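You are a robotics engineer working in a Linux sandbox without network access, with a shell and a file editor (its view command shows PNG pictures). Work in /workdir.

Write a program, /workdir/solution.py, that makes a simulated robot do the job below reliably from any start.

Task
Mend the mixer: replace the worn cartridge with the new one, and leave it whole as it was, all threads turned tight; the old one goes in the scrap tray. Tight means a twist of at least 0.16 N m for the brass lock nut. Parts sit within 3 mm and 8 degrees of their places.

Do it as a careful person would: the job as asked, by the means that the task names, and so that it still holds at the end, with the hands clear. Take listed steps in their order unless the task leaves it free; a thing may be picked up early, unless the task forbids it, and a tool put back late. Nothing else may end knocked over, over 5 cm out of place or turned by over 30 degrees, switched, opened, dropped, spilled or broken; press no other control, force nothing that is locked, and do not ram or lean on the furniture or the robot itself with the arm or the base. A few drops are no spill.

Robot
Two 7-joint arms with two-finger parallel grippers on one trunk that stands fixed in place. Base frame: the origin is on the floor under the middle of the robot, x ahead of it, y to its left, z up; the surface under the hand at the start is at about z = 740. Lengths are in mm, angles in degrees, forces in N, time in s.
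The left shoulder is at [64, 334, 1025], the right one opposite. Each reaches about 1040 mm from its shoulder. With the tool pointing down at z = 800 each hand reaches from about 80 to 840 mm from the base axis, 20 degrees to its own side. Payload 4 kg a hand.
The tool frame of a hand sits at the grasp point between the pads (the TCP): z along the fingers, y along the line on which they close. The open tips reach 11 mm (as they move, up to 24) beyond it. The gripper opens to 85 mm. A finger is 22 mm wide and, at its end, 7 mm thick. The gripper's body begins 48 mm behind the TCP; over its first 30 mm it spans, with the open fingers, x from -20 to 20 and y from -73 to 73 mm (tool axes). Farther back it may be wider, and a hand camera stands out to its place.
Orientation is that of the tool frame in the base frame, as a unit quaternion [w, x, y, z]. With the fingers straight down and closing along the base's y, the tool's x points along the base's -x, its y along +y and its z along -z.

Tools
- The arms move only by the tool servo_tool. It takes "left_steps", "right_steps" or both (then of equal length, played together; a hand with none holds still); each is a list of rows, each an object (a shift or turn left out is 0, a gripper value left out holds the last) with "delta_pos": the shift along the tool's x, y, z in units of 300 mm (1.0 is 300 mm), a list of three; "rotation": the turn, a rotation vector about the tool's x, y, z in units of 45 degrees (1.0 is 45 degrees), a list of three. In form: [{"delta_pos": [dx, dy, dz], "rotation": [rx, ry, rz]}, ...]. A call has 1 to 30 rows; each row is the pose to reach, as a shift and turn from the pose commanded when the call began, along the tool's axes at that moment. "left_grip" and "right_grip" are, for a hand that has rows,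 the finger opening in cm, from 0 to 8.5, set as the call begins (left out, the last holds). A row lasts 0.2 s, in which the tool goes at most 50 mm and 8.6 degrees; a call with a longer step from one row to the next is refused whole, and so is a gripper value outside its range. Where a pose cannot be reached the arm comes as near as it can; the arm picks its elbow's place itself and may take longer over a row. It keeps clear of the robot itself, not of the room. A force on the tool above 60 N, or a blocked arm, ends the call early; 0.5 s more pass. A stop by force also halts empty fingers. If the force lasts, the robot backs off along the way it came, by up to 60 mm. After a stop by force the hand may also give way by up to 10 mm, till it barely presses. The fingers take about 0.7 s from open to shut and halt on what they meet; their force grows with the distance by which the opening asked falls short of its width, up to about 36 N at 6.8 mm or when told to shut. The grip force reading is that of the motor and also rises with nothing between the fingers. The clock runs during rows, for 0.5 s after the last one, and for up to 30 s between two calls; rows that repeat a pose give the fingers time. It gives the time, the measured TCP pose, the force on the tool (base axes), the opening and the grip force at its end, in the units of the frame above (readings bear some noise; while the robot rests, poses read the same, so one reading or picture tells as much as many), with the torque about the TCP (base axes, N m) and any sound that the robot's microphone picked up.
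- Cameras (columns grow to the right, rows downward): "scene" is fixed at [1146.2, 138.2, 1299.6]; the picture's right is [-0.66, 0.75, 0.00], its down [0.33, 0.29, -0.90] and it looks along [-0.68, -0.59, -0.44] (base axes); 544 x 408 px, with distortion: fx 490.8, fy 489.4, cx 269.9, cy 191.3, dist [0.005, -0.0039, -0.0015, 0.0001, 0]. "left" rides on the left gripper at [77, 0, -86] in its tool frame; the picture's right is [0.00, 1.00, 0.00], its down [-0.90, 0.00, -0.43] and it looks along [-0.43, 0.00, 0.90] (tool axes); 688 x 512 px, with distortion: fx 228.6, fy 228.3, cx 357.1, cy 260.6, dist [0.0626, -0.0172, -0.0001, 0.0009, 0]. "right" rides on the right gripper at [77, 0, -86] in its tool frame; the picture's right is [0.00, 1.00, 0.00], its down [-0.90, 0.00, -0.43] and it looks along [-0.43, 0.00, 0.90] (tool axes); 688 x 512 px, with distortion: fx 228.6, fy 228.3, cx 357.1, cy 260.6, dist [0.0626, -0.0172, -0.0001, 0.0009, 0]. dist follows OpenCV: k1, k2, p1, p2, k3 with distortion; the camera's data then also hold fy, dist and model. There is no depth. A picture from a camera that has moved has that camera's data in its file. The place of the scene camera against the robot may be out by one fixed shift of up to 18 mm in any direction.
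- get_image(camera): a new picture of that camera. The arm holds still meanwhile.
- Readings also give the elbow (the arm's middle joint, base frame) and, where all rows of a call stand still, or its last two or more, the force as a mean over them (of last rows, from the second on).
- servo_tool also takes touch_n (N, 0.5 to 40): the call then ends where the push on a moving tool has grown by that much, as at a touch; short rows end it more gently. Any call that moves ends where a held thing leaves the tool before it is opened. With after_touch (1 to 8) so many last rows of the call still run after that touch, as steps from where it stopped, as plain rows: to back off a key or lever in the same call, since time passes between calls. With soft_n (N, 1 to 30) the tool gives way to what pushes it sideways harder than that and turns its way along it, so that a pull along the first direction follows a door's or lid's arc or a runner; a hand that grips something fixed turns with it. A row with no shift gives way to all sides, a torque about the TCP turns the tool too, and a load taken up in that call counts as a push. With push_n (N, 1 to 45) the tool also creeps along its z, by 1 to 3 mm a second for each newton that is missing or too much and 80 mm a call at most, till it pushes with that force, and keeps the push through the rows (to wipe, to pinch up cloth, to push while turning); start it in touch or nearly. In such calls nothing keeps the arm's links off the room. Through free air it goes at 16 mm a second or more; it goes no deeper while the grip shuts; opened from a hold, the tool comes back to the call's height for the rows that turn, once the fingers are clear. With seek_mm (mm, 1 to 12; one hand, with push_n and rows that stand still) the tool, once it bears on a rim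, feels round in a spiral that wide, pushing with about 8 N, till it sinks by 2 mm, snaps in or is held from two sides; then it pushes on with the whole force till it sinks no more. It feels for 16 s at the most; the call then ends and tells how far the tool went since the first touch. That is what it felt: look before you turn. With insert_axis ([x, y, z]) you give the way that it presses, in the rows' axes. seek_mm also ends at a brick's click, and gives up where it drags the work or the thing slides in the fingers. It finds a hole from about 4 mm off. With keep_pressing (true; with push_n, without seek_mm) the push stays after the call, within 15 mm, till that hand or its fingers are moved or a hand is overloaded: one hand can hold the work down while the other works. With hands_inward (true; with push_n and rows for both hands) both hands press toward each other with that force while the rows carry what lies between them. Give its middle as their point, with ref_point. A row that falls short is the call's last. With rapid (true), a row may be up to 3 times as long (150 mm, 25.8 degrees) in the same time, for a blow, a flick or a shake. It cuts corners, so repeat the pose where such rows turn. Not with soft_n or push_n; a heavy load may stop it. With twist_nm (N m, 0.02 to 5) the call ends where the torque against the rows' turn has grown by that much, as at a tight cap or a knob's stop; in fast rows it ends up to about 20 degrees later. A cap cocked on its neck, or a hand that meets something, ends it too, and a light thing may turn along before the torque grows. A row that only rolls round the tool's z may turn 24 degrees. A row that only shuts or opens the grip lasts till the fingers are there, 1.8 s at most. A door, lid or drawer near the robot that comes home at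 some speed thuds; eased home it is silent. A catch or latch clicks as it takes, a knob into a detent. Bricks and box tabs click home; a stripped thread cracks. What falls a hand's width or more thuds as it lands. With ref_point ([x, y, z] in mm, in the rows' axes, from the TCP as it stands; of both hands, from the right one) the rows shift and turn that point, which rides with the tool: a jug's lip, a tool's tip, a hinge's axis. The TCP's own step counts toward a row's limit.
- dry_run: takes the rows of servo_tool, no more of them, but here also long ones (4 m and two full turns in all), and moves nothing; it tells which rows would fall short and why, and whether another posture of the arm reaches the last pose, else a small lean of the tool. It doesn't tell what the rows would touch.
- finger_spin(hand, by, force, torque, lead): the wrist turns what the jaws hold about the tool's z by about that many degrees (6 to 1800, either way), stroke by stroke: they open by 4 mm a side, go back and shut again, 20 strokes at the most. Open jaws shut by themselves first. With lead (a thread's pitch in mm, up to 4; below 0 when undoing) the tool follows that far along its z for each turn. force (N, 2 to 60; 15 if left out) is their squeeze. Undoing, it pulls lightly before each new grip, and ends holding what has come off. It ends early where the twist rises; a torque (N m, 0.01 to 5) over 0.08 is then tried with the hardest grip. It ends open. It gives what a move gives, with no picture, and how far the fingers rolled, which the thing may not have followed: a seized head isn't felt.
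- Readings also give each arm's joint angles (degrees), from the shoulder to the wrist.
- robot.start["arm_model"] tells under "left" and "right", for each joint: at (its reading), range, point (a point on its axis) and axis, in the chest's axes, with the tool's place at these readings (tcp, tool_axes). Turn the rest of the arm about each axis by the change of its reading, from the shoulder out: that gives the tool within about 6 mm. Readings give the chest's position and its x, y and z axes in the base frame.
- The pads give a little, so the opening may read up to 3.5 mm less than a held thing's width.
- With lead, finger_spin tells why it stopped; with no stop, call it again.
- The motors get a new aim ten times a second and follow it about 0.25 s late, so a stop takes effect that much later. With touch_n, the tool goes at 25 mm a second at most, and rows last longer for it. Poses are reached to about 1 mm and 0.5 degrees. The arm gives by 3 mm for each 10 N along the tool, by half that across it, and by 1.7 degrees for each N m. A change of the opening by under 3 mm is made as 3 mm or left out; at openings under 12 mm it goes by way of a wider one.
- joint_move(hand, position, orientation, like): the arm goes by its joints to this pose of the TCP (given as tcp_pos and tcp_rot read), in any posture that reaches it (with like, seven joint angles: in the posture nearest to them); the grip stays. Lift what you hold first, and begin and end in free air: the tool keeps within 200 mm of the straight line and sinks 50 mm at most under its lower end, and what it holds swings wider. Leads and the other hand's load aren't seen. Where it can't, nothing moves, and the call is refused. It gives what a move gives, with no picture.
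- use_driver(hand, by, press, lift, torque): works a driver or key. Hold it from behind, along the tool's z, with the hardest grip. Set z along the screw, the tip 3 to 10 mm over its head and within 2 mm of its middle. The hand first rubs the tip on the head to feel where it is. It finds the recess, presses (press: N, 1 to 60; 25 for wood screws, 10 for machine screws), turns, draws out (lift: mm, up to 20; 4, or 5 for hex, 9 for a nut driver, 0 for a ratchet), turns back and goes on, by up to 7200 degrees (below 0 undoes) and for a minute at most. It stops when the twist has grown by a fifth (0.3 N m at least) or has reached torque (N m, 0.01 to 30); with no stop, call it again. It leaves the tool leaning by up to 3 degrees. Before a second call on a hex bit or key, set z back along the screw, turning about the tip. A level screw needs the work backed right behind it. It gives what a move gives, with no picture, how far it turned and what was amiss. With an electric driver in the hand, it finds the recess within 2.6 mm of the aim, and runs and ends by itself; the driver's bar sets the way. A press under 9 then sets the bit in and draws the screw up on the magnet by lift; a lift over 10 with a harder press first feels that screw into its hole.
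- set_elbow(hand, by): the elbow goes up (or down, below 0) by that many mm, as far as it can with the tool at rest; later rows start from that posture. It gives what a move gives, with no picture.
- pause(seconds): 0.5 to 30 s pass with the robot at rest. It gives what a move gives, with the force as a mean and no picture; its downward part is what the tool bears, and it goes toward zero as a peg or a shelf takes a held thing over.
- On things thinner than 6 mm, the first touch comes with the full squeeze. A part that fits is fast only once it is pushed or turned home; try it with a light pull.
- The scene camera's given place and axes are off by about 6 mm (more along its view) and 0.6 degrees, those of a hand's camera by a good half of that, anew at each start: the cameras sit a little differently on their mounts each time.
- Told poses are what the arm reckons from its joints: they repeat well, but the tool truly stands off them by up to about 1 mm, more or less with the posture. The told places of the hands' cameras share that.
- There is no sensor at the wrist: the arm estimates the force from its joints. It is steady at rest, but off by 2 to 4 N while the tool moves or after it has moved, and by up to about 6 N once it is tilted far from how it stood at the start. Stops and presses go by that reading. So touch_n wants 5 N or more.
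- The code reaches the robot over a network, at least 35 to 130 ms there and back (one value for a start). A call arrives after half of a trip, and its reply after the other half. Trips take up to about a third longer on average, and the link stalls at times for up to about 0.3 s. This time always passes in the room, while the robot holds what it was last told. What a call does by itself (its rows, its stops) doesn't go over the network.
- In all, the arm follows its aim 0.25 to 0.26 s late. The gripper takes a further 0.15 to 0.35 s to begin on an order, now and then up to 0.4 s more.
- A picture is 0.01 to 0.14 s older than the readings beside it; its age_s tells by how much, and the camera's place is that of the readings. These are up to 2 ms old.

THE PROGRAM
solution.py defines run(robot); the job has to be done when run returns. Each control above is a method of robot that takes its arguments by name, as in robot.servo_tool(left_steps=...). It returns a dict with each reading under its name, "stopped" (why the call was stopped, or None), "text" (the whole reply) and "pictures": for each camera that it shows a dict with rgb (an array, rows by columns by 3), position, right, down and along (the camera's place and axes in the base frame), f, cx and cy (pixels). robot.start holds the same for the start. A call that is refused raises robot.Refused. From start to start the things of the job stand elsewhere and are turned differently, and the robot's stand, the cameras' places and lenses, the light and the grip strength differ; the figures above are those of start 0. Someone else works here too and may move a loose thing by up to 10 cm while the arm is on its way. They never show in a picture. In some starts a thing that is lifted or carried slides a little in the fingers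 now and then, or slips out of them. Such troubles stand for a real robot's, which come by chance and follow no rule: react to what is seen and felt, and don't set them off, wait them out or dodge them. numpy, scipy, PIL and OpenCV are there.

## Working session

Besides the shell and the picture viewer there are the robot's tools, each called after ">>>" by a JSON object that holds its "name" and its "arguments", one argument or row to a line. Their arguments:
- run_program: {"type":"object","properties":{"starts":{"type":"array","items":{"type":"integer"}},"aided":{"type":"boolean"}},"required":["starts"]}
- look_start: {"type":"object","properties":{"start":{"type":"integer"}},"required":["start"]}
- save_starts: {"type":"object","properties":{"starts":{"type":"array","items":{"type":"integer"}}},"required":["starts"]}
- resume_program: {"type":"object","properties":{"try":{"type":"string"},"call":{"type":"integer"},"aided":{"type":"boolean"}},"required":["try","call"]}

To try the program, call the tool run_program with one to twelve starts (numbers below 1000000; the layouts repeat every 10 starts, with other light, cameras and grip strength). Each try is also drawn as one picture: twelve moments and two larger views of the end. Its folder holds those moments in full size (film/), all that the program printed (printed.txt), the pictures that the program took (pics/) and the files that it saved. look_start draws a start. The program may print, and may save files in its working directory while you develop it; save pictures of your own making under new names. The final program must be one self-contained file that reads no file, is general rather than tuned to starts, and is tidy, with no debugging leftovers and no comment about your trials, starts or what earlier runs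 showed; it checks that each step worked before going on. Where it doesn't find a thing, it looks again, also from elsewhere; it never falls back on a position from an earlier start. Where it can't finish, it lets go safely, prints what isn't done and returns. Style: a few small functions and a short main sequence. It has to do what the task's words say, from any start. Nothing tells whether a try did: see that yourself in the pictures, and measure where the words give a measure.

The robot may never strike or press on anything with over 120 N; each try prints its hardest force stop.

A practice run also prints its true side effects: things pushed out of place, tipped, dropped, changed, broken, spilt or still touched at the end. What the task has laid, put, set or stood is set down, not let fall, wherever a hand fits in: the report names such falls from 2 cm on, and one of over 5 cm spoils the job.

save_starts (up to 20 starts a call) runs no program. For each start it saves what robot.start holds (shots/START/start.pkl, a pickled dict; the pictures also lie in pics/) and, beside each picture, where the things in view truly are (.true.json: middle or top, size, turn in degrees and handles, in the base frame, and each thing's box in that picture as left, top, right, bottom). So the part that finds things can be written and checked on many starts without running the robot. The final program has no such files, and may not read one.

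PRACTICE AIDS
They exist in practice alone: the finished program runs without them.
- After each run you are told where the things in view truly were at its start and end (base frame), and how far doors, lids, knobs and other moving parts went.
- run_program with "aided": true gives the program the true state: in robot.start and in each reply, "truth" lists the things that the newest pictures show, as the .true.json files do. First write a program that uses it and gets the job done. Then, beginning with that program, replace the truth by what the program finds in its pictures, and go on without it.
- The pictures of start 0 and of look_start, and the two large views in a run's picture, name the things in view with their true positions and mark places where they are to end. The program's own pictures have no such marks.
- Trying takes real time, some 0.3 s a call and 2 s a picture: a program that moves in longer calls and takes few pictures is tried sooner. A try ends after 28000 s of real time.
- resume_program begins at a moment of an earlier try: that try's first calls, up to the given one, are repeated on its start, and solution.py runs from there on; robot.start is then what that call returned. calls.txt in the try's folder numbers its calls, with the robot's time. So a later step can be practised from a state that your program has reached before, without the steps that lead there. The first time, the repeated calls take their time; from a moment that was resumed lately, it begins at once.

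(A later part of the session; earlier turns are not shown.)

```bash
cd /workdir; cat dev/part2.py
```

```text
# ---------------------------------------------------------------- Moving

def pointing_down(yaw, tilt=0):
    """The orientation of a hand; a tilt leans it about the line on which it closes, and raises its camera."""
    return Rotation.from_euler('ZY', [yaw, 180 + tilt], degrees=True)


def upright_hand(part):
    """Cylinders [x, y, bottom, radius] about the TCP that cover a hand, opened for a part."""
    return np.array([(-77, 0, 60, 32), (0, 0, 48, 45)] + [
        (0, side * y, bottom, radius) for side in (1, -1)
        for y, bottom, radius in ((part.width / 2 + 12, -TIPS, 11), (part.width / 2 + 22, 0, 14), (53, 25, 22))])


LEANING_HAND = np.array([(-115, 0, 35, 35), (110, 0, 55, 45), (160, 0, 90, 48), (220, 0, 130, 55)] + [
    cylinder for side in (1, -1)
    for cylinder in ((0, 32 * side, 0, 27), (40 * side, 0, 0, 22), (45, 45 * side, 40, 30), (-35, 45 * side, 55, 30))])


def room(hand, pose, things):
    """The least gap between things and a hand whose TCP is at a pose."""
    places = placed(hand, np.array([pose]))[0]
    return gaps(np.c_[places[:, :2], hand[:, 3]], things)[places[:, 2:] < things[:, 3] + 8].min(initial=20)


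class Arm:
    """One arm, with its fingers pointing down."""

    def __init__(self, robot, hand):
        self.robot, self.hand, self.side = robot, hand, 1 if hand == 'left' else -1
        self.shoulder = np.add(robot.start['chest position'], robot.start['arm_model'][hand]['point'][1])
        self.mount, self.view, self.held, self.told = np.zeros(6), None, None, ''
        self.read(robot.start)
        self.settle()

    def read(self, reply):
        self.place = np.array(reply[self.hand + '_tcp_pos'])
        self.turn = Rotation.from_quat(np.roll(reply[self.hand + '_tcp_rot'], -1))
        self.yaw = heading(self.turn.apply([-1, 0, 0]))
        self.opening, self.wrist = reply[self.hand + '_opening'], reply[self.hand + '_joint angles'][6]
        self.told += reply['text']
        return reply

    def settle(self, share=1.0):
        """Draws the commanded pose, which is only reckoned, toward the measured one."""
        if share == 1:
            self.aim, self.aim_turn = self.place, self.turn
        self.aim = self.aim + share * (self.place - self.aim)
        self.aim_turn = self.aim_turn * Rotation.from_rotvec(share * (self.aim_turn.inv() * self.turn).as_rotvec())
        back = self.aim_turn.apply([-1, 0, 0])
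        self.aim_yaw, self.aim_tilt = heading(back), -np.degrees(np.arcsin(back[2]))

    def azimuth(self, xy):
        return heading(xy[:2] - self.shoulder[:2])

    def twist(self, yaw, xy):
        return (yaw - self.azimuth(xy)) % 360

    def allows(self, yaw, xy):
        return TWIST[0] <= self.twist(yaw, xy) <= TWIST[1]

    def span(self, z):
        """How far from its shoulder the arm reaches at a height."""
        return np.sqrt(REACH ** 2 - (z + WRIST - self.shoulder[2]) ** 2)

    def reaches(self, xy, z):
        return 280 < apart(xy, self.shoulder) <= self.span(z)

    def within(self, xy, z):
        """The nearest place that the arm reaches at a height."""
        return self.shoulder[:2] + unit(self.azimuth(xy)) * min(apart(xy, self.shoulder), self.span(z))

    def servo(self, rows, grip=None, **options):
        """Runs rows and tells why they were stopped, if they were."""
        options[self.hand + '_steps'] = rows
        if grip is not None:
            options[self.hand + '_grip'] = min(grip, 85) / 10
        stopped = self.read(self.robot.servo_tool(**options))['stopped']
        if stopped:
            self.settle()
        if self.held and (abs(self.opening - self.held.width) > 4 or 'left the tool' in (stopped or '')):
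            self.settle()
            part, self.held = self.held, None
            raise Mishap(f'the {part.name} is not in the fingers')
        return stopped

    def turn_to(self, yaw, xy):
        """The turn to a yaw, the way round that the wrist allows."""
        short = wrap(yaw - self.aim_yaw)
        swing = wrap(self.azimuth(xy) - self.azimuth(self.aim))
        rough = self.twist(yaw, xy) - (180 - self.side * self.wrist) + swing
        return short if abs(short) < 3 and abs(swing) < 10 else rough + wrap(short - rough)

    def move(self, xy=None, z=None, yaw=None, grip=None, step=35, touch=None, tilt=0):
        """Goes straight to a pose, by one step in each row; tells whether a touch ended the way."""
        goal = np.r_[self.aim[:2] if xy is None else xy[:2], self.aim[2] if z is None else z]
        yaw = self.aim_yaw if yaw is None else yaw
        for _ in range(8):
            turn, way = self.turn_to(yaw, goal), np.linalg.norm(goal - self.aim)
            angle = np.hypot(turn, tilt - self.aim_tilt)
            if way < 0.5 and angle < 0.5 and grip is None:
                return False
            count = int(np.ceil(max(way / step, angle / 8, 1)))
            path = np.linspace([*self.aim, self.aim_yaw, self.aim_tilt], [*goal, self.aim_yaw + turn, tilt], count + 1)[1:]
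            path, back = path[:21 if abs(turn) > 170 else 29], self.aim_turn.inv()
            rows = [{'delta_pos': (back.apply(row[:3] - self.aim) / 300).tolist(),
                     'rotation': ((back * pointing_down(*row[3:])).as_rotvec(degrees=True) / 45).tolist()} for row in path]
            stopped = self.servo(rows + rows[-1:], grip, **({'touch_n': touch} if touch else {}))
            if stopped and 'left the tool' in stopped:
                continue
            if stopped and touch:
                return True
            missed = np.linalg.norm(self.place - path[-1, :3])
            self.aim, self.aim_turn = path[-1, :3], pointing_down(*path[-1, 3:])
            self.settle(1 if stopped or missed > 2.5 else 0.3)
            if stopped or missed > 20:
                break
            if len(path) == count and missed < 6:
                return False
        raise Mishap(f'the {self.hand} hand did not get where it was sent')

    def roll(self, angle, rise=0.0, **options):
        """Turns the hand about its own axis; tells whether that was stopped."""
        shares = np.linspace(0, 1, int(abs(angle) / 24) + 2)[1:]
        stopped = self.servo([{'delta_pos': [0, 0, -rise * share / 300], 'rotation': [0, 0, -angle * share / 45]}
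                              for share in shares], **options)
        if not stopped:
            self.aim, self.aim_yaw = self.aim + [0, 0, rise], self.aim_yaw + angle
            self.aim_turn = self.aim_turn * Rotation.from_euler('z', -angle, degrees=True)
        return bool(stopped)

    def feel(self, z, tilt=0):
        """Goes down until it touches, and again if that is far too early; tells how far above a height it was."""
        before = np.inf
        while self.move(z=z - 12, step=4, touch=6.5, tilt=tilt):
            if not z + 18 < self.place[2] < before - 5:
                return self.place[2] - z
            before = self.place[2]
        return -np.inf

    def insert(self, z):
        """Lowers the held part to a height, feeling for the way in if it meets a rim; tells whether it got there."""
        if self.feel(z) > 3.5:
            self.servo([{}] * 5, push_n=10, seek_mm=5)
            self.settle()
        return -6 < self.place[2] - z <= 3.5

    def press(self, force):
        self.servo([{}] * 10, push_n=force)
        self.servo([{'delta_pos': [0, 0, -45 / 300]}] * 2)
        self.settle()

    def grasp(self, part):
        self.held = part
        self.servo([{}], grip=0)

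    def release(self, opening):
        self.held = None
        self.servo([{}], grip=opening)

    def look(self):
        self.view = View(self.robot.get_image(camera=self.hand)['pictures'][self.hand], self.mount)
        return self.view

    def rest(self, by_joints=False):
        """Goes out of the other arm's way; by its joints, it also takes a posture far from their ends."""
        place, yaw = self.shoulder + [280, 120 * self.side, 85], 100 * self.side
        if not by_joints:
            return self.move(place, place[2], yaw, grip=85)
        posture = [-self.side * self.azimuth(place), 0, 0, 95, 0, 85, self.side * (180 - self.twist(yaw, place))]
        with suppress(self.robot.Refused):
            self.read(self.robot.joint_move(hand=self.hand, position=place.tolist(), like=posture,
                                            orientation=np.roll(pointing_down(yaw).as_quat(), 1).tolist()))
        self.settle()

    def can_lean(self, pose):
        """Whether the wrist stays in easy reach while the hand leans at a pose."""
        return all(330 < apart(pose[:2] + WRIST * np.sin(np.radians(tilt)) * unit(pose[3]), self.shoulder) < REACH - 20
                   for tilt in (0, *LEANS))


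# ---------------------------------------------------------------- The work place

class Bench:
    """Knows where the tap, the board and the loose things are, and takes the hands to them."""

    def __init__(self, robot):
        self.robot, self.arms = robot, [Arm(robot, 'left'), Arm(robot, 'right')]
        self.arm = self.main = self.arms[0]
        self.floor, self.board = BOARD, None
        self.places, self.forms = {}, {}           # where each loose thing is, and how it stands or lies
        self.tap, self.offset = None, np.zeros(2)  # the offset leads from the foot plate's middle to the axis
        self.retries = 0                           # of the present step; each looks at things from other sides
        self.thread = THREAD                       # how far the lock nut is screwed on
        self.lever_set = self.held_turn = 0        # the lever's yaw against the tap; a held part's against the hand

    def other(self, arm):
        return self.arms[arm is self.arms[0]]

    def nearer(self, xy):
        return min(self.arms, key=lambda arm: apart(xy, arm.shoulder))

    def switch(self, arm):
        if arm is not self.arm:
            self.rise()
            self.arm.rest()
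        self.arm = arm

    def rise(self):
        z = max(self.floor + TRAVEL, self.arm.aim[2])
        self.arm.move(self.arm.within(self.arm.aim, z), z)

    def travel(self, xy, z, yaw, grip=None):
        """Takes the hand to a pose, over the top of everything unless it is nearly there."""
        arm, high = self.arm, max(z, self.floor + TRAVEL)
        if apart(xy, arm.aim) > 15 or abs(wrap(yaw - arm.aim_yaw)) > 20:
            self.rise()
            arm.move(arm.within(xy, high), high, yaw, grip)
            grip = None
        arm.move(arm.within(xy, z), z, yaw, grip)

    def survey(self):
        """Finds the tap, the board, the tray and the new cartridge, and chooses the arm that works on the tap."""
        for arm in self.arms:
            arm.rest(by_joints=True)
        views = [View(picture) for picture in self.robot.start['pictures'].values()]
        for x, y in [(450, 250), (450, -250), (550, 0), (400, 550), (400, -550), (None, None)]:
            self.tap, score = max((view.search(PLATE, [550, 0, self.floor], 650) for view in views), key=lambda a: a[1])
            if score > 0.7 and self.overlook():
                break
            if x is None:
                raise Stuck('the tap was not found')
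            self.switch(self.arms[y < 0])
            self.arm.move(np.array([x, y]), self.floor + 330, 180)
            views = [self.arm.look()]
        for thing in (TRAY, NEW):
            if thing.name not in self.places:
                self.locate(thing, self.arm)
        self.main = min(self.arms, key=lambda arm: (
            not arm.reaches(self.tap, self.floor + TRAVEL - 10),
            sum(not arm.reaches(pose, self.floor + 136) for pose in self.places.values()), apart(self.tap, arm.shoulder)))

    def overlook(self):
        """Looks at the whole board from high over the supposed tap; tells whether the tap is there."""
        self.switch(self.nearer(self.tap))
        yaw = min(self.tap[3] + 90, self.tap[3] - 90, key=lambda a: abs(self.arm.twist(a, self.tap) - 180))
        for ahead in (60, 20):
            self.travel(self.tap[:2] + ahead * unit(yaw), self.floor + 290, yaw)
            view = self.arm.look()
            lever, score = view.search(LEVER, self.tap[:3] + [0, 0, LEVER.seat], 100)
            plate, plate_score = view.search(PLATE, [*lever[:2], self.floor], 8)
            if min(score, plate_score) > 0.7:
                self.tap = np.r_[lever[:2], self.floor, aligned(plate[3], lever[3])]
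                self.board = view.blue_patch(self.tap)
                for thing in (TRAY, NEW):
                    self.spot(view, thing, self.tap, 520)
                return True
        return False

    def ground(self, points):
        """The height of what lies under points: the board, the tap's foot plate or the tray's bottom."""
        tray = self.places.get(TRAY.name)
        in_tray = tray is not None and inside(points, (tray, (105, 105), tray[3])) > 0
        return self.floor + PLATE.height * (inside(points, (self.tap, (190, 130), self.tap[3])) > 0) + 4 * in_tray

    def stance(self):
        """The yaw at which the hand works on the tap."""
        return self.tap[3] + (0 if self.main.allows(self.tap[3], self.tap) else 180)

    def calibrate(self):
        """Feels the tap's height, and finds how the camera sits on its mount from views of the lever's dot."""
        self.switch(self.main)
        arm = self.main
        self.travel(self.tap, self.floor + TRAVEL, self.stance())
        arm.move(self.see_lever(), grip=0)
        error = arm.feel(self.floor + LEVER.seat + LEVER.height + TIPS)
        if not np.isfinite(error):
            raise Stuck('the top of the tap was not felt')
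        self.floor += error
        for pose in (self.tap, *self.places.values()):
            pose[2] = self.floor
        arm.move(z=self.floor + TRAVEL - 20)
        views, dots, inward = [], [], arm.azimuth(self.tap) + 180 + (0, 20, -20)[self.retries % 3]
        for twist, side, shift in ((70, 0, 0), (250, 0, 0), (250, 70, 50), (160, -70, 50), (70, 70, 50)):
            arm.move(self.tap[:2] + shift * unit(inward + side), self.floor + TRAVEL - 20, inward + 180 + twist, grip=85)
            dot = self.see_lever(DOT)[:3] + [0, 0, LEVER.height]
            views.append(arm.view)
            dots.append(arm.view.pixels(dot))

        def misses(guess):
            dot = np.r_[guess[6:], self.floor + LEVER.seat + LEVER.height]
            off = [view.remount(guess[:6]).pixels(dot) - seen for view, seen in zip(views, dots)]
            return np.r_[np.ravel(off) / 0.5, guess[:6] / [3, 3, 6, 0.35, 0.35, 0.35]]
        best = least_squares(misses, np.r_[arm.mount, self.tap[:2]])
        if np.abs(best.fun).max() > 5:
            raise Mishap('the views of the tap do not agree')
        arm.mount, self.tap[:2] = best.x[:6], best.x[6:]

    def see_lever(self, edges=LEVER.edges):
        """The pose of the lever on the tap; the hand steps aside if a glare hides the lever's dot."""
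        arm = self.arm
        for aside in (0, 25, 25):
            arm.move(arm.aim[:2] - aside * unit(arm.azimuth(arm.aim)))
< truncated lines 306-439 >
...ravel(pose, z, yaw, part.width + 22)
        arm.move(pose, tilt=np.degrees(np.arcsin((lack + 15) / WRIST / unit(yaw - outward)[0])))
        return True

    def inspect(self, thing, arm, shunned):
        """Whether a thing is where it is supposed to be, or near there, seen from right above and from several sides."""
        turns, guess = [70 * self.retries + turn for turn in (0, 120, 240)], self.places[thing.name]
        for _ in range(5):
            if not turns or not self.hover(thing, guess, arm, turns[0]):
                break
            score = self.spot(self.arm.look(), thing, guess, 150, shunned)
            if score and apart(self.places[thing.name], guess) > 12:
                guess = self.places[thing.name]
            elif score > self.forms[thing.name].needs:
                return True
            else:
                turns.pop(0)
        shunned.append(guess)
        return False

    def locate(self, thing, arm):
        """Finds a thing on the board and makes sure of it from close by; ends with a hand over it."""
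        centre, size, yaw = self.board
        stations = [centre + share * max(size) * unit(yaw + 90 * (size[1] > size[0])) for share in (0, -0.3, 0.3)]
        for turn in (90, 0, 180):
            shunned = []
            for station in stations:
                if thing.name in self.places and self.inspect(thing, arm, shunned):
                    return self.places[thing.name]
                if not self.arm.held and not self.arm.reaches(station, self.floor + TRAVEL):
                    self.switch(self.nearer(station))
                yaw = self.tap[3] + (turn if self.arm.allows(self.tap[3] + turn, station) else 90)
                self.travel(station, self.floor + TRAVEL + 20, yaw)
                self.spot(self.arm.look(), thing, station, 450, shunned)
        raise Stuck(f'the {thing.name} was not found on the board within reach')

    def pick(self, part, arm):
        """Picks a part off the board; where need be, it is first drawn near, rolled clear or stood up."""
        top = 0
        for _ in range(12):
            pose, form = self.locate(part, arm), self.forms[part.name]
            if form.fallen and part.height < part.width:  # the ends of a short part look alike
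                pose[3] = aligned(pose[3], top)
            if self.arm.aim_tilt > 3:
                self.draw_near(form, pose)
            elif not (form.fallen and form.marks and self.roll_clear(form, pose)):
                self.lift(form, pose)
                if not form.fallen:
                    return
                top = self.tip_over(backward=abs(self.held_turn) > 90)
        raise Stuck(f'the {part.name} could not be stood up')

    def draw_near(self, part, pose):
        """Carries the part that the hand leans over to where an upright hand can take it."""
        arm, tilt = self.arm, self.arm.aim_tilt
        arm.move(pose[:2] + tilt / 4 * unit(arm.yaw), tilt=tilt)
        if arm.move(z=pose[2] + part.hold, step=5, touch=10, tilt=tilt):
            raise Mishap(f'the fingers met something on their way to the {part.name}')
        arm.grasp(part)
        arm.move(z=self.floor + TRAVEL, step=10, tilt=tilt)
        del self.places[part.name]
        pose = self.tipping_spot()
        arm.move(pose, yaw=pose[3], tilt=tilt)
        arm.move(z=self.floor + part.hold + 60, tilt=tilt)
        if abs(arm.feel(self.floor + part.hold, tilt)) > 18:
            raise Mishap(f'the {part.name} could not be set down')
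        self.places[part.name] = pose
        arm.release(part.width + 20)
        arm.move(z=self.floor + TRAVEL, tilt=tilt)

    def lift(self, part, pose):
        """Grips the part that the hand is over, and raises it a little."""
        arm, yaw = self.arm, self.clear_yaw(part, pose)
        self.travel(pose, arm.aim[2] if abs(wrap(yaw - arm.aim_yaw)) < 20 else self.floor + TRAVEL, yaw)
        if arm.move(z=pose[2] + part.hold, step=5, touch=10):
            if arm.place[2] > pose[2] + part.hold + PLATE.height + 3:
                raise Mishap(f'the fingers met something on their way to the {part.name}')
            arm.move(z=arm.place[2] + 2)  # a fingertip stands on the foot plate
        arm.grasp(part)
        arm.move(z=arm.aim[2] + 30, step=10)
        self.held_turn = wrap(pose[3] - arm.yaw)
        del self.places[part.name]

    def way_out(self, part, pose):
        """The direction across a lying part in which it has to be rolled to make room for the fingers, or none."""
        for other in PARTS:
            known = self.places.get(other.name, pose)
            if 0 < apart(known, pose) < 130 and not self.spot(self.arm.view, other, known, 60):
                self.places[other.name] = known
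        hand, things, across = upright_hand(part), self.obstacles(but=part), unit(pose[3] + 90)

        def worth(shift):
            place = pose + [*shift * across, 0, 0]
            grip = [*place[:2], place[2] + part.hold, self.clear_yaw(part, place)]
            return min(room(hand, grip, things), inside(place, self.board) - 20, 0) - abs(shift) / 10
        return np.sign(max(range(-60, 61, 20), key=worth)) * across

    def roll_clear(self, part, pose):
        """Rolls a lying part a little under the fingertips, if it has to be; tells whether it was."""
        arm, way, top = self.arm, self.way_out(part, pose), pose[2] + part.height + TIPS
        if not way.any():
            return False
        yaw = max((yaw for yaw in (pose[3] + 90, pose[3] - 90) if arm.allows(yaw, pose)),
                  key=lambda yaw: room(upright_hand(part), [*pose[:2], top, yaw], self.obstacles(but=part)))
        self.travel(pose[:2] - 8 * way, self.floor + TRAVEL, yaw, grip=0)
        touched = abs(arm.feel(top)) < 8
        if touched:
            arm.move(z=arm.place[2] - 2)
            arm.move(pose[:2] + 28 * way, step=4)
            self.places[part.name] = pose + [*18 * way, 0, 0]
        arm.move(z=self.floor + TRAVEL)
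        arm.release(part.width + 22)
        return touched

    def tip_over(self, backward):
        """Raises the held part's end away from the camera, or the other; tells where its underside then faces."""
        arm, form, pose = self.arm, self.arm.held, self.tipping_spot()
        first, last = LEANS[::-1] if backward else LEANS
        self.travel(pose, self.floor + form.hold + 30, pose[3])
        arm.feel(self.floor + form.hold)
        self.places[form.name] = pose
        arm.release(form.width + 10)
        arm.move(z=self.floor + form.hold, tilt=first)
        arm.grasp(form)
        arm.move(z=self.floor + 70, tilt=first)
        arm.move(tilt=last)
        arm.feel(self.floor + 27, last)
        arm.release(form.width + 20)
        arm.move(z=self.floor + 140, tilt=last)
        return pose[3] + 180 * backward

    def set_down(self, pose, yaw):
        """Stands the held part at a pose, and lets go only once it is borne; tells whether it was."""
        arm, part = self.arm, self.arm.held
        self.travel(pose, pose[2] + part.hold + 30, yaw)
        if abs(arm.feel(pose[2] + part.hold)) > 18:
            return False
        self.places[part.name], self.forms[part.name] = pose, part
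        arm.release(part.width + 20)
        arm.move(z=pose[2] + part.height + 45, step=25)
        return True

    def park(self, shared=False):
        """Sets the held part down on a free spot of the board."""
        part, shunned = self.arm.held, []
        for _ in range(3):
            pose = self.free_spot(part, self.tap[3], shared, shunned)
            yaw = self.tap[3] - self.held_turn if part is LEVER else self.clear_yaw(part, pose)
            if self.set_down(pose, yaw):
                return self.locate(part, self.arm)
            shunned.append(pose)
        raise Stuck(f'the {part.name} could not be set down')

    def use(self, arm):
        """Changes to an arm; a held part is passed on by way of the board."""
        part = self.arm.held
        if part and arm is not self.arm:
            self.park(shared=True)
            self.pick(part, arm)
        self.switch(arm)


# ---------------------------------------------------------------- The steps of the job

def turn_nut(bench, angle):
    """Turns the lock nut by one stroke, with a new grip; tells whether a rising twist stopped that."""
    arm = bench.arm
    arm.release(NUT.width + 10)
    arm.move(bench.tap)
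    arm.roll(TWIST[angle < 0] - arm.twist(arm.aim_yaw, arm.aim))
    arm.grasp(NUT)
    bench.thread = max(bench.thread - angle, 0)
    return arm.roll(angle, PITCH * angle / 360, twist_nm=0.5)


def unscrew(bench):
    """Undoes the lock nut until it follows a light pull."""
    arm = bench.arm
    for _ in range(12):
        if bench.thread > 0:
            turn_nut(bench, min(bench.thread + 60, STROKE))
        elif arm.move(z=arm.aim[2] + 10, step=2, touch=8):
            turn_nut(bench, -100)  # a nut that has caught on its thread's start only turns inward
        else:
            return
    arm.release(NUT.width + 20)
    raise Stuck('the lock nut does not come off')


def screw_home(bench):
    """Runs the lock nut down in long strokes, then tightens it by feel."""
    arm = bench.arm
    while bench.thread < THREAD - STROKE:
        if turn_nut(bench, -STROKE):
            unscrew(bench)
            raise Mishap('the lock nut did not take its thread')
    arm.held, bench.thread = None, THREAD
    for _ in range(4):
        reply = arm.read(bench.robot.finger_spin(hand=arm.hand, by=900, lead=PITCH, force=20, torque=TIGHT))
        arm.settle()
        if 'torque asked' in (reply['stopped'] or '') and reply.get('fingers rolled', 0) < 20:
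            return
    raise Stuck('the lock nut does not get tight')


def press_shroud(bench):
    """Presses on the shroud's top with the fingertips until it snaps in."""
    arm, top = bench.arm, bench.floor + SHROUD.seat + SHROUD.height + TIPS
    for force in (32, 38, 44):
        if 'snap' in arm.told:
            return
        arm.move(bench.tap, top + 30, step=20)
        arm.move(grip=28)
        arm.move(z=top + 8)
        if abs(arm.feel(top)) > 5:
            raise Mishap('the shroud is not felt in its place')
        arm.press(force)
    if 'snap' not in arm.told:
        raise Stuck('the shroud does not snap in')


def lift_off(bench, part):
    """Takes a part off the tap; tells whether it was there."""
    bench.switch(bench.main)
    arm, view = bench.arm, bench.view_tap(part.width + 20)
    if part is SHROUD and bench.on_tap(view, part):
        bench.true_up(view.fit(part.edges, np.r_[bench.tap[:2], bench.floor + part.seat, arm.yaw], [1.5, 1.5, 0, 0]))
    try:
        if part is LEVER:
            bench.held_turn = bench.see_lever()[3] - arm.yaw
        arm.move(bench.tap, bench.floor + TRAVEL - 20)
        if not arm.move(z=bench.seat(part) + part.hold, step=5, touch=10):
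            arm.grasp(part)
    except Mishap:
        arm.release(part.width + 20)
        return False
    if not arm.held:
        raise Mishap(f'the fingers met something on their way to the {part.name}')
    if part is NUT:
        unscrew(bench)
    arm.move(bench.tap, bench.floor + TRAVEL, step=10)
    return True


def take(bench, part):
    """Gets a part into a hand, from the tap or from the board."""
    if bench.arm.held and bench.arm.held is not part:
        bench.park()
    if not bench.arm.held and (part.name in bench.places or not lift_off(bench, part)):
        bench.pick(part, bench.main)


def take_off(bench, part):
    """Moves a part from the tap to a free spot of the board."""
    take(bench, part)
    bench.park()


def scrap(bench, part):
    """Stands a part in the scrap tray."""
    take(bench, part)
    for _ in range(3):
        pose = bench.locate(TRAY, bench.arm) + [0, 0, 4, 0]
        if bench.set_down(pose, bench.arm.aim_yaw):
            break
    if bench.arm.held or apart(bench.locate(part, bench.arm), pose) > 30:
        raise Mishap(f'the {part.name} is not in the tray')


def put_on(bench, part):
    """Puts a part in its place on the tap and makes it fast."""
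    if part.name not in bench.places:  # it has slipped, and may lie askew
        take_off(bench, part)
    take(bench, part)
    bench.use(bench.main)
    arm, view = bench.arm, bench.view_tap()
    guess = np.r_[arm.place - [0, 0, part.hold + 2], arm.yaw + (bench.held_turn if part is LEVER else 0)]
    held = view.fit(part.edges, guess, [0, 0, 4, 2 * (part is LEVER)])
    seat = bench.seat(part) + arm.place[2] - held[2]
    arm.move(bench.tap, yaw=arm.yaw + (wrap(bench.tap[3] + bench.lever_set - held[3]) if part is LEVER else 0))
    arm.told = ''
    if not arm.insert(seat):
        if part is NUT:
            unscrew(bench)
        bench.park()
        raise Mishap(f'the {part.name} did not go to its seat')
    if part is NUT:
        screw_home(bench)
    else:
        arm.release(part.width + 20)
    if part is SHROUD:
        press_shroud(bench)
    arm.move(z=bench.floor + TRAVEL, step=25)
    if not bench.on_tap(bench.view_tap(85), part):
        raise Mishap(f'the {part.name} is not seen to sit as it should')


def prepare(bench, _):
    """Finds and measures the tap, and notes how its lever is turned."""
    bench.survey()
    bench.calibrate()
    bench.view_tap()
    lever = bench.see_lever()
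    bench.true_up(lever)
    bench.lever_set = lever[3] - bench.tap[3]


def attempt(bench, step, part):
    """Does a step, again after each mishap."""
    for bench.retries in range(RETRIES + 1):
        try:
            return step(bench, part)
        except Mishap as mishap:
            if bench.retries == RETRIES:
                raise
            print(f'Trying again: {mishap}.')
            if not bench.arm.held:
                bench.arm.release(max(bench.arm.opening, part.width + 20))
            bench.arm.move(z=min(bench.arm.aim[2] + 60, bench.floor + TRAVEL), step=10, tilt=bench.arm.aim_tilt)


def withdraw(bench):
    """Sets down what is still held and takes the hand away."""
    if bench.arm.held:
        bench.park()
    bench.switch(bench.other(bench.arm))


def run(robot):
    bench, undone = Bench(robot), []
    steps = [(prepare, PLATE), *[(take_off, part) for part in (LEVER, SHROUD, NUT, RING)], (take, WORN), (scrap, WORN),
             *[(put_on, part) for part in (NEW, RING, NUT, SHROUD, LEVER)]]
    while steps:
        step, part = steps.pop(0)
        try:
            attempt(bench, step, part)
        except (Stuck, robot.Refused) as reason:
            print(f'Given up: {reason}.')
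            undone.append((step, part))
            if step is not scrap:  # the mixer can be put together wherever the old cartridge lies
                break
    print(*[f'Not done: {step.__name__} {part.name}.' for step, part in undone + steps] or ['The mixer is mended.'], sep='\n')
    try:
        withdraw(bench)
    except (Stuck, robot.Refused) as reason:
        print(f'The hand could not withdraw: {reason}.')
```

```bash
cd /workdir; sed -n 300,445p dev/part2.py
```

```text
    def see_lever(self, edges=LEVER.edges):
        """The pose of the lever on the tap; the hand steps aside if a glare hides the lever's dot."""
        arm = self.arm
        for aside in (0, 25, 25):
            arm.move(arm.aim[:2] - aside * unit(arm.azimuth(arm.aim)))
            pose, score = arm.look().search(LEVER, self.tap[:3] + [0, 0, LEVER.seat], 30)
            if score > 0.72:
                return arm.view.fit(edges, pose, [1.5, 1.5, 0, 3])
        raise Mishap('the lever is not seen on the tap')

    def view_tap(self, grip=None):
        """Looks at the tap from over its axis, and follows its foot plate if that has moved."""
        for _ in range(5):
            self.travel(self.tap, self.floor + TRAVEL, self.stance(), grip)
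            view = self.arm.look()
            offset = np.r_[self.offset @ [unit(self.tap[3]), unit(self.tap[3] + 90)], 0, 0]
            found = view.search(PLATE, self.tap, 150)[0]
            found[3] = aligned(found[3], self.tap[3])
            plates = np.array([view.fit(PLATE.edges, self.tap - offset, [1.5, 1.5, 0, 1.5]),
                               view.fit(PLATE.edges, found, [4, 4, 0, 2])])
            plate = plates[np.argmax(view.contrast(PLATE.edges, plates, 1) * [1.1, 1])]
            before, self.tap = self.tap, plate + offset
            if apart(before, self.tap) < 3 and abs(before[3] - plate[3]) < 4:
                return view
        raise Stuck('the tap is not seen clearly')

    def true_up(self, pose):
        """Takes the middle of a part on the tap as the tap's axis from now on."""
        self.offset = self.offset + np.array([unit(self.tap[3]), unit(self.tap[3] + 90)]) @ (pose[:2] - self.tap[:2])
        self.tap[:2] = pose[:2]

    def seat(self, part):
        """The height of a part's foot on the tap."""
        return self.floor + part.seat + (PITCH * (THREAD - self.thread) / 360 if part is NUT else 0)

    def on_tap(self, view, part):
        """Whether a part is seen in its place on the tap, and the lever also turned as it was."""
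        if part is LEVER:
            pose = self.see_lever()
            return apart(pose, self.tap) < 5 and abs(wrap(pose[3] - self.tap[3] - self.lever_set)) < 4
        pose = np.r_[self.tap[:2], self.floor + part.seat, self.arm.yaw]
        return view.match(part.rings[:1], pose[None])[0] > (0.35 if part is RING else 0.65)

    def spot(self, view, thing, centre, radius, shunned=()):
        """Searches a view for a thing on the board, notes where and how it seems to lie, and returns its score."""
        others = [] if thing is TRAY else self.bodies(thing, TRAY)
        taken = np.vstack([self.tap[:2], *[other[:, :2] for other in others], *[place[:2] for place in shunned]])
        tap = placed(SIGHT_BLOCKS, self.tap[None])[0]

        def allowed(poses):
            poses[:, 2] = self.floor if thing is TRAY else self.ground(poses)
            away = np.linalg.norm(poses[:, None, :2] - taken, axis=2).min(axis=1) > 25
            poses = poses[away & (inside(poses, self.board) > (5 if form.fallen else -25))]
            return poses[view.sees_past(tap, 25, poses[:, :3] + [0, 0, form.height])]
        self.places.pop(thing.name, None)
        best = found = 0
        for form in [thing, *[form for form in FALLEN if form.name == thing.name]]:
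            pose, score = view.search(form, [*centre[:2], self.floor], radius, allowed)
            score -= 0.06 * form.fallen
            if score > 0.6:
                pose = view.fit(form.edges, pose, [2, 2, 0, 3 * bool(form.marks)])
                merit = score + view.contrast(form.edges, pose[None], 1)[0]
                if merit > best:
                    self.places[thing.name], self.forms[thing.name], best, found = pose, form, merit, score
        return found

    def bodies(self, *but):
        """The cylinders that cover each loose thing but the given ones."""
        return [discs(self.forms[name], pose) for name, pose in self.places.items() if all(name != one.name for one in but)]

    def obstacles(self, but):
        """Cylinders that cover the tap, the other loose things, and whatever may stand behind the board."""
        (centre, size, _), across = self.board, unit(self.tap[3] + 90)
        behind = centre + across * np.sign(across @ centre) * (min(size) / 2 + 50 + 5000)
        return np.vstack([discs(PLATE, self.tap), *self.bodies(but), [*behind, 5000, self.floor + TRAVEL]])

    def clear_yaw(self, part, pose):
        """The yaw that leaves the hand most room when it holds a part at a pose."""
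        arm, hand, things = self.arm, upright_hand(part), self.obstacles(but=part)

        def worth(yaw):
            askew = abs(aligned(yaw - self.tap[3], 0))
            return room(hand, [*pose[:2], pose[2] + part.hold, yaw], things) - askew / 15 - abs(arm.turn_to(yaw, pose)) / 100
        play = np.arange(-30, 31, 15) * (part is LEVER)
        yaws = pose[3] + np.r_[play, play + 180] if part.marks else self.tap[3] + np.arange(0, 360, 15)
        return max((yaw for yaw in yaws if arm.allows(yaw, pose)), key=worth)

    def free_spot(self, part, yaw, shared=False, shunned=()):
        """A pose on the board near the tap with room for a part and the hand; if shared, for either hand."""
        steps = np.arange(-450, 451, 10)
        spots = self.tap[:2] + np.array(np.meshgrid(steps, steps)).reshape(2, -1).T
        ours = discs(part, np.array([0, 0, 0, yaw])) + np.c_[spots, 0 * spots][:, None]
        things = np.vstack([self.obstacles(but=part), *[discs(part, pose) for pose in shunned]])
        lack = (np.where(things[:, 3] > self.floor + 60, 75, 30) - gaps(ours, things)).max(axis=(1, 2)).clip(0)
        ours_reaches, other_reaches = (np.array([arm.reaches(spot, self.floor + TRAVEL) for spot in spots])
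                                       for arm in (self.arm, self.other(self.arm)))
        on_board = (inside(ours, self.board) - ours[..., 2]).min(axis=1) > 12
        fits = on_board & (lack < 20) & ours_reaches & (other_reaches | (not shared))
        if not fits.any():
            raise Stuck(f'there is no room for the {part.name}')
        cost = np.linalg.norm(spots - self.tap[:2], axis=1) + 15 * lack + 60 * other_reaches
        return np.r_[spots[fits][cost[fits].argmin()], self.floor, yaw]

    def tipping_spot(self):
        """A pose on the board, sideways to the arm, at which the hand has room to lean forward and back."""
        arm, things = self.arm, self.obstacles(but=self.arm.held)
        poses = (np.r_[arm.shoulder[:2] + far * unit(azimuth), self.floor, azimuth + arm.side * twist]
                 for twist in (90, 110, 130, 270, 250, 230) for far in range(340, 670, 15) for azimuth in range(-90, 91, 2))
        poses = [pose for pose in poses if inside(pose, self.board) > 35 and arm.can_lean(pose)]
        rooms = [min(room(LEANING_HAND, pose, things), inside(pose, self.board) - 35) for pose in poses]
        if max(rooms, default=-np.inf) < -10:
            raise Stuck(f'there is no room to stand the {arm.held.name} up')
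        return poses[np.argmax(rooms)]

    def hover(self, thing, pose, arm, turn):
        """Takes a hand over a thing's supposed place: the given hand if it reaches, else the other."""
        held = self.arm.held
        z = pose[2] + thing.height + (held.hold + 28 if held else 45)
        if not any(one.reaches(pose, z) for one in self.arms):
            return not held and self.lean_over(self.forms[thing.name], pose)
        arm = arm if arm.reaches(pose, z) else self.other(arm)
        self.use(arm)
        part = held or (WORN if thing is TRAY else self.forms[thing.name])
        yaw = arm.azimuth(pose) + np.clip(arm.twist(self.clear_yaw(part, pose) + turn + 90 * part.fallen, pose), *TWIST)
        if room(upright_hand(part), [*pose[:2], z, yaw], self.obstacles(but=part)) < 0:
            z = self.floor + TRAVEL
        self.travel(pose, z, yaw, None if held else part.width + 22)
        return True

    def lean_over(self, part, pose):
        """Leans the nearer hand outward over a place that no upright hand reaches; tells whether it could."""
        arm, z = self.nearer(pose), self.floor + TRAVEL
        lack = apart(pose, arm.shoulder) - arm.span(z)
        if not 0 < lack < 160:
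            return False
        self.switch(arm)
        outward = arm.azimuth(pose) + 180
        yaw = outward + np.clip(aligned(self.clear_yaw(part, pose) - outward, 0), -30, 30)
        self.travel(pose, z, yaw, part.width + 22)
        arm.move(pose, tilt=np.degrees(np.arcsin((lack + 15) / WRIST / unit(yaw - outward)[0])))
        return True

    def inspect(self, thing, arm, shunned):
        """Whether a thing is where it is supposed to be, or near there, seen from right above and from several sides."""
        turns, guess = [70 * self.retries + turn for turn in (0, 120, 240)], self.places[thing.name]
```

```bash
cd /workdir; cat dev/u1.py; cat dev/sample.py; cat dev/build.sh; cat dev/res.sh; cat dev/debug.py; cat dev/inject.py; ls runs | tail -30
```

```text
import sys,pickle,glob,cv2,json,numpy as np
from multiprocessing import Pool
exec(open('/workdir/dev/part1.py').read()+open('/workdir/dev/part2.py').read())
np.set_printoptions(precision=1,suppress=True)
def load(f,mount):
    if f.endswith('pkl'): d=pickle.load(open(f,'rb')); im=f[:-3]+'png'
    else: d=json.load(open(f)); im=f[:-4]+'png'
    d['rgb']=cv2.imread(im)[:,:,::-1].copy(); d['position']=np.array(d['position']); return d,View(d,mount)
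def bench(run,state='02'):
    b,m,w,_=pickle.load(open(f'/workdir/runs/{run}/state{state}.pkl','rb')); B=Bench.__new__(Bench); vars(B).update(b); B.forms={t.name:t for t in (*PARTS,TRAY)}; return B,m[w[1]]
def job(a):
    f,run,hub=a; B,m=bench(run); d,v=load(f,m if f.endswith('pkl') else np.zeros(6))
    if d.get('hand')=='scene': return
    for t,n in ((SHROUD,'chrome shroud'),(NUT,'brass lock nut'),(RING,'thrust ring')):
        if n in d.get('truth',{}): B.places[t.name]=np.r_[d['truth'][n]['centre'][:2],B.floor,0]
    s=B.spot(v,LEVER,B.tap,450); p=B.places.get('lever')
    vis=None if hub is None else bool(v.sees_past(placed(SIGHT_BLOCKS,B.tap[None])[0],25,np.array([[*hub[:2],B.floor+25]]))[0])
    return f"{f.split('runs/')[1][:34]:34s} vis {vis} s {s:.2f} "+('' if p is None else f"{'UP' if B.forms['lever'].fallen else 'ok'} {p[:2]-hub[:2] if hub is not None else p[:2]} yaw {wrap(p[3]-hub[2]) if hub is not None else 0:.0f}")
J=[]
for s,p in ((21,14),(23,14),(25,19),(29,14)):
    fs=sorted(glob.glob(f'/workdir/runs/046_start{s}/v*.pkl')); t=pickle.load(open(fs[p-1],'rb'))['truth']['tap lever']
    hub=np.r_[t['centre'][:2]+38*unit(t['yaw']),t['yaw']+180]
    J+=[(f,f'046_start{s}',hub) for f in fs[p-3:p+1]]
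for s,r,hub in ((120,20,np.r_[np.array([660,-242])+38*unit(49),229]),(124,24,np.r_[np.array([485,210])+30*unit(-140),40])):
    J+=[(f,f'046_start{r}',hub) for f in sorted(glob.glob(f'/workdir/runs/045_start{s}/pics/*.json'))[15:]]
if __name__=='__main__':
    for r in Pool(8).map(job,J):
        if r: print(r)


def run(robot):
    _note(robot.start)
    rng = np.random.default_rng(int(time.time() * 1000) % 100000)
    bench = Bench(Proxy(robot)); prepare(bench, None); arm = bench.arm
    pickle.dump(({k: v for k, v in vars(bench).items() if k not in ('robot', 'arms', 'arm', 'main', "forms")}, [a.mount for a in bench.arms],
                 [bench.arms.index(a) for a in (bench.arm, bench.main)], TRUTH), open('state02.pkl', 'wb'))
    for part in (LEVER, SHROUD, NUT, RING, WORN):
        try:
            for k in range(3):
                if not lift_off(bench, part): break
                spot = bench.free_spot(part, bench.tap[3]); way = unit(heading(spot[:2] - arm.aim[:2]))
                s = rng.uniform(-45, 45)
                arm.held = None
                if s < -15:
                    arm.move(z=arm.aim[2] - rng.uniform(15, 30)); arm.move(z=bench.floor + TRAVEL, step=10, grip=part.width + 7)
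                else:
                    if s < 0: arm.servo([{'delta_pos': (arm.aim_turn.inv().apply([*(way * d), 0]) / 300).tolist()} for d in (0, 35, 70, 70)], part.width + 7); arm.settle()
                    else:
                        arm.move(arm.aim[:2] + s * way); arm.move(arm.aim[:2] + 70 * way, grip=part.width + 7)
                time.sleep(1); call = CALLS[0]
                view = bench.view_tap(85); bench.robot.get_image(camera='scene')
                bench.travel(bench.tap, bench.floor + TRAVEL + 20, bench.tap[3] + 90); arm.look()
                t = TRUTH[NAMES.get(part.name, part.name)]
                off = np.array([unit(bench.tap[3]), unit(bench.tap[3] + 90)]) @ (t['centre'][:2] - bench.tap[:2])
                print(f"SAMPLE {part.name:14s} s {s:4.0f} call {call} pic {COUNT[0]} along {off[0]:5.0f} across {off[1]:5.0f} z {t['centre'][2] - bench.floor:4.0f} tilt {t['tilt']} yaw {wrap(t['yaw'] - bench.tap[3] - 180):.0f} foot {np.subtract(t['foot_top_z'], bench.floor).round()}")
                if t['centre'][2] - bench.floor < 90 or np.hypot(*off) > 45: break
        except Stuck as e:
            print('SAMPLE stuck', e); break
    print(' ' * 2600)
#!/bin/bash
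cd /workdir
if [ "$1" = final ]; then cat dev/part1.py dev/part2.py > solution.py; else cat dev/part1.py dev/part2.py dev/debug.py > solution.py; fi
python -m pyflakes solution.py 2>/dev/null; python -c "import ast;ast.parse(open('solution.py').read())"; wc -l solution.py
#!/bin/bash
# res.sh RUN STATE [LAST_STEP]
cd /workdir; dev/build.sh
cat >> solution.py <<F
RESUME = '$1/state$2.pkl'
_attempt2 = attempt
def attempt(bench, step, part):
    if STEP[0] >= ${3:-$((10#$2))}: return
    return _attempt2(bench, step, part)
F


# ================================================================ DEV ONLY
import pickle, time, sys
np.set_printoptions(precision=1, suppress=True, linewidth=170)
TRUTH, COUNT, NOW, LAST, CALLS = {}, [0], [0.], [None], [0]
NAMES = {'lever': 'tap lever', 'shroud': 'chrome shroud', 'lock nut': 'brass lock nut'}

def _note(r):
    for t in r.get('truth') or []:
        if 'centre' in t and 'size' in t:
            old = TRUTH.get(t['name'])
            if old is None or np.abs(np.subtract(old['centre'], t['centre'])).max() > 1.5 or abs(old['tilt'] - t['tilt']) > 1:
                print('        TRUE', t['name'], t['centre'], 'yaw', t['yaw'], 'tilt', t['tilt'], t['foot_top_z'])
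            TRUTH[t['name']] = t

def _true(thing):
    t = TRUTH.get(NAMES.get(thing.name, thing.name))
    if t is None: return None
    c = np.array(t['centre'][:2])
    return np.r_[c + 38 * unit(t['yaw']) if thing is LEVER else c, t['foot_top_z'][0], t['yaw'] + 180, t['tilt']]

class Proxy:
    def __init__(s, robot): s.robot, s.start, s.Refused = robot, robot.start, robot.Refused; LAST[0] = robot.start
    def __getattr__(s, name):
        def call(**kw):
            CALLS[0] += 1; r = getattr(s.robot, name)(**kw)
            hand = kw.get('hand') or kw.get('camera') or ('left' if 'left_steps' in kw else 'right')
            if name != 'get_image': NOW[0] = r['time']; LAST[0] = r
            if name == 'get_image':
                _note(r); r0 = r; COUNT[0] += 1; p = r['pictures'][hand]
                f = sys._getframe(2); tag = f.f_code.co_name + '_' + f.f_back.f_code.co_name
                nm = 'v%03d_%s' % (COUNT[0], tag)
                cv2.imwrite(nm + '.png', p['rgb'][:, :, ::-1])
                h = hand if hand != 'scene' else 'left'; r = LAST[0]
                pickle.dump(dict({k: v for k, v in p.items() if k != 'rgb'}, tcp=np.array(r[h + '_tcp_pos']), q=np.roll(r[h + '_tcp_rot'], -1), hand=hand, opening=r[h + '_opening'], truth=dict(TRUTH)), open(nm + '.pkl', 'wb'))
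                print(f'[{r["time"]:.1f}] look {nm}')
                return r0
            g = lambda k: r[hand + '_' + k]
            yaw = heading(Rotation.from_quat(np.roll(g('tcp_rot'), -1)).apply([-1, 0, 0]))
            tilt = -np.degrees(np.arcsin(Rotation.from_quat(np.roll(g('tcp_rot'), -1)).apply([-1, 0, 0])[2])); tilt = f' tilt {tilt:.0f}' if abs(tilt) > 3 else ''
            extra = [l[:140] for l in r['text'].split('\n') if l and not l.startswith(('stopped', 'left_', 'right_', 'chest', 'time', 'pictures', 'left joints', 'right joints'))]
            opts = {k: v for k, v in kw.items() if 'steps' not in k and k not in ('hand', 'position', 'orientation', 'like')}
            f, st = sys._getframe(1), []
            while f and f.f_code.co_name != 'attempt' and len(st) < 5:
                if f.f_code.co_name not in ('servo', 'move', '_inject'): st.append(f.f_code.co_name)
                f = f.f_back
            print(f"[{r['time']:.1f}] {'<'.join(st[:2])} {hand[0]} {np.array(g('tcp_pos'))} yaw {yaw:.1f}{tilt} F {np.array(g('wrist_force'))} T {g('torque')[2]:.2f} open {g('opening')} J {np.round(g('joint angles')).astype(int)} {opts or ''} {'STOP ' + r['stopped'].replace('stopped in ', '').replace('the force on the tool changed by as much as was asked; the commanded', 'TOUCH|').split('|')[0][:260] if r['stopped'] else ''} {extra or ''}")
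            return r
        return call

def _log(cls, name, fmt):
    old = getattr(cls, name)
    def new(self, *a, **k):
        t = time.process_time(); r = old(self, *a, **k)
        print('      .', name, fmt(self, r, *a, **k), '(%.1fs)' % (time.process_time() - t) if time.process_time() - t > 1 else ''); return r
    setattr(cls, name, new)

def _err(thing, pose):
    t = _true(thing)
    return '' if t is None else f'ERR {pose[:3] - t[:3]} tilt {t[4]}' + (f' yaw {wrap(pose[3] - t[3]):.1f}' if thing is LEVER else '')
def _fit(v, r, edges, pose, spread):
    th = [t for t in (*PARTS, TRAY, PLATE, *FALLEN) if t.edges is edges]
    return f"{th[0].name + _kind(th[0]) if th else 'dot'} {r} from {np.array(pose)} c {v.contrast(edges, r[None], 1)[0]:.2f} " + min([_err(t, r) for t in th] or [''], key=len)
_kind = lambda t: '' if not t.fallen else '-lying' if t.marks else '-upturned'
_log(Bench, 'tipping_spot', lambda b, r: f'{r} r {apart(r, b.arm.shoulder):.0f} tw {b.arm.twist(r[3], r):.0f} room {room(LEANING_HAND, r, b.obstacles(b.arm.held)):.0f}')
_log(Bench, 'spot', lambda b, r, v, t, *a: f'{t.name}{_kind(b.forms[t.name]) if r else ""} {b.places.get(t.name)} {r:.2f} ' + (_err(t, b.places[t.name]) if r else ''))
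_log(View, 'search', lambda v, r, thing, c, rad, *a: f'{thing.name}{_kind(thing)} r{rad} {r[0]} {r[1]:.2f} {_err(thing, r[0]) if r[1] else 0}')
_log(View, 'fit', _fit)
_log(View, 'blue_patch', lambda v, r, *a: r)
_log(Bench, 'calibrate', lambda b, r: f'mount {np.round(b.arm.mount * 10)}/10 tap {b.tap} floor {b.floor:.1f}')
_log(Bench, 'true_up', lambda b, r, p: f'tap {b.tap} offset {b.offset}')
_log(Bench, 'on_tap', lambda b, r, v, part: f'{part.name} {r} {v.match(part.rings[:1], (b.tap + [0, 0, part.seat, 0])[None])[0]:.2f}')
_log(Bench, 'free_spot', lambda b, r, part, *a: f'{part.name} {r}')
_log(Arm, 'feel', lambda a, r, *z: f'{r:.1f}')
_attempt, _run, STEP = attempt, run, [0]
RESUME = RESUME_FIX = None
def attempt(bench, step, part):
    STEP[0] += 1
    if RESUME:
        k = int(RESUME[-6:-4])
        if STEP[0] < k: return
        if STEP[0] == k:
            b, arms, which, truth = pickle.load(open('/workdir/runs/' + RESUME, 'rb'))
            vars(bench).update(b); bench.arm, bench.main = [bench.arms[i] for i in which]; TRUTH.update(truth)
            for a, m in zip(bench.arms, arms): a.mount = m
            bench.forms = {t.name: t for t in (*PARTS, TRAY)}; vars(bench).pop('variations', 0)
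            if RESUME_FIX: RESUME_FIX(bench)
    pickle.dump(({k: v for k, v in vars(bench).items() if k not in ('robot', 'arms', 'arm', 'main', "forms")}, [a.mount for a in bench.arms],
                 [bench.arms.index(a) for a in (bench.arm, bench.main)], TRUTH), open('state%02d.pkl' % STEP[0], 'wb'))
    print(f'=== [{NOW[0]:.0f}] step {STEP[0]} after call {CALLS[0]}:', step.__name__, part.name); return _attempt(bench, step, part)
def run(robot):
    if 'arm_model' not in robot.start: robot.start['arm_model'] = pickle.load(open('/workdir/shots/0/start.pkl', 'rb'))['arm_model']
    _note(robot.start); _run(Proxy(robot)); print(' ' * 2600)


_servo, PLAN, RNG = Arm.servo, {}, [None]
def _inject(arm, rows, grip=None, **options):
    way = np.hypot(*rows[-1].get('delta_pos', [0, 0])[:2]) * 300
    if arm.held and not arm.held.fallen and STEP[0] in PLAN and way > 70 and not options and len(rows) > 3:
        share = PLAN.pop(STEP[0])
        k = int(np.clip(round(share * (len(rows) - 1)) - 1, 1, len(rows) - 3))
        _servo(arm, rows[:k])
        turn = Rotation.from_rotvec(np.multiply(rows[k - 1]['rotation'], 45), degrees=True)
        rest = [{'delta_pos': turn.inv().apply(np.subtract(r['delta_pos'], rows[k - 1]['delta_pos'])).tolist(),
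                 'rotation': ((turn.inv() * Rotation.from_rotvec(np.multiply(r['rotation'], 45), degrees=True)).as_rotvec(degrees=True) / 45).tolist()} for r in rows[k:k + 4]]
        print('INJECT drop of', arm.held.name, 'at', arm.place)
        return _servo(arm, rest + rest[-1:] * 3, arm.held.width + 9)
    return _servo(arm, rows, grip, **options)
Arm.servo = _inject
_run2 = run
def run(robot):
    rng = np.random.default_rng(int(robot.start['pictures']['left']['rgb'].sum()))
    for step in (rng.choice([7, 8]), rng.choice([4, 10, 5, 9])):
        PLAN[int(step)] = rng.uniform(0.3, 0.9)
    _run2(robot)
038_start74
039_start69
040_start110
040_start111
040_start112
040_start113
040_start114
041_start110
042_start110
043_start60
043_start65
043_start68
044_start28
044_start68
044_start69
045_start120
045_start121
045_start122
045_start123
045_start124
046_start20
046_start21
046_start22
046_start23
046_start24
046_start25
046_start26
046_start27
046_start28
046_start29
```

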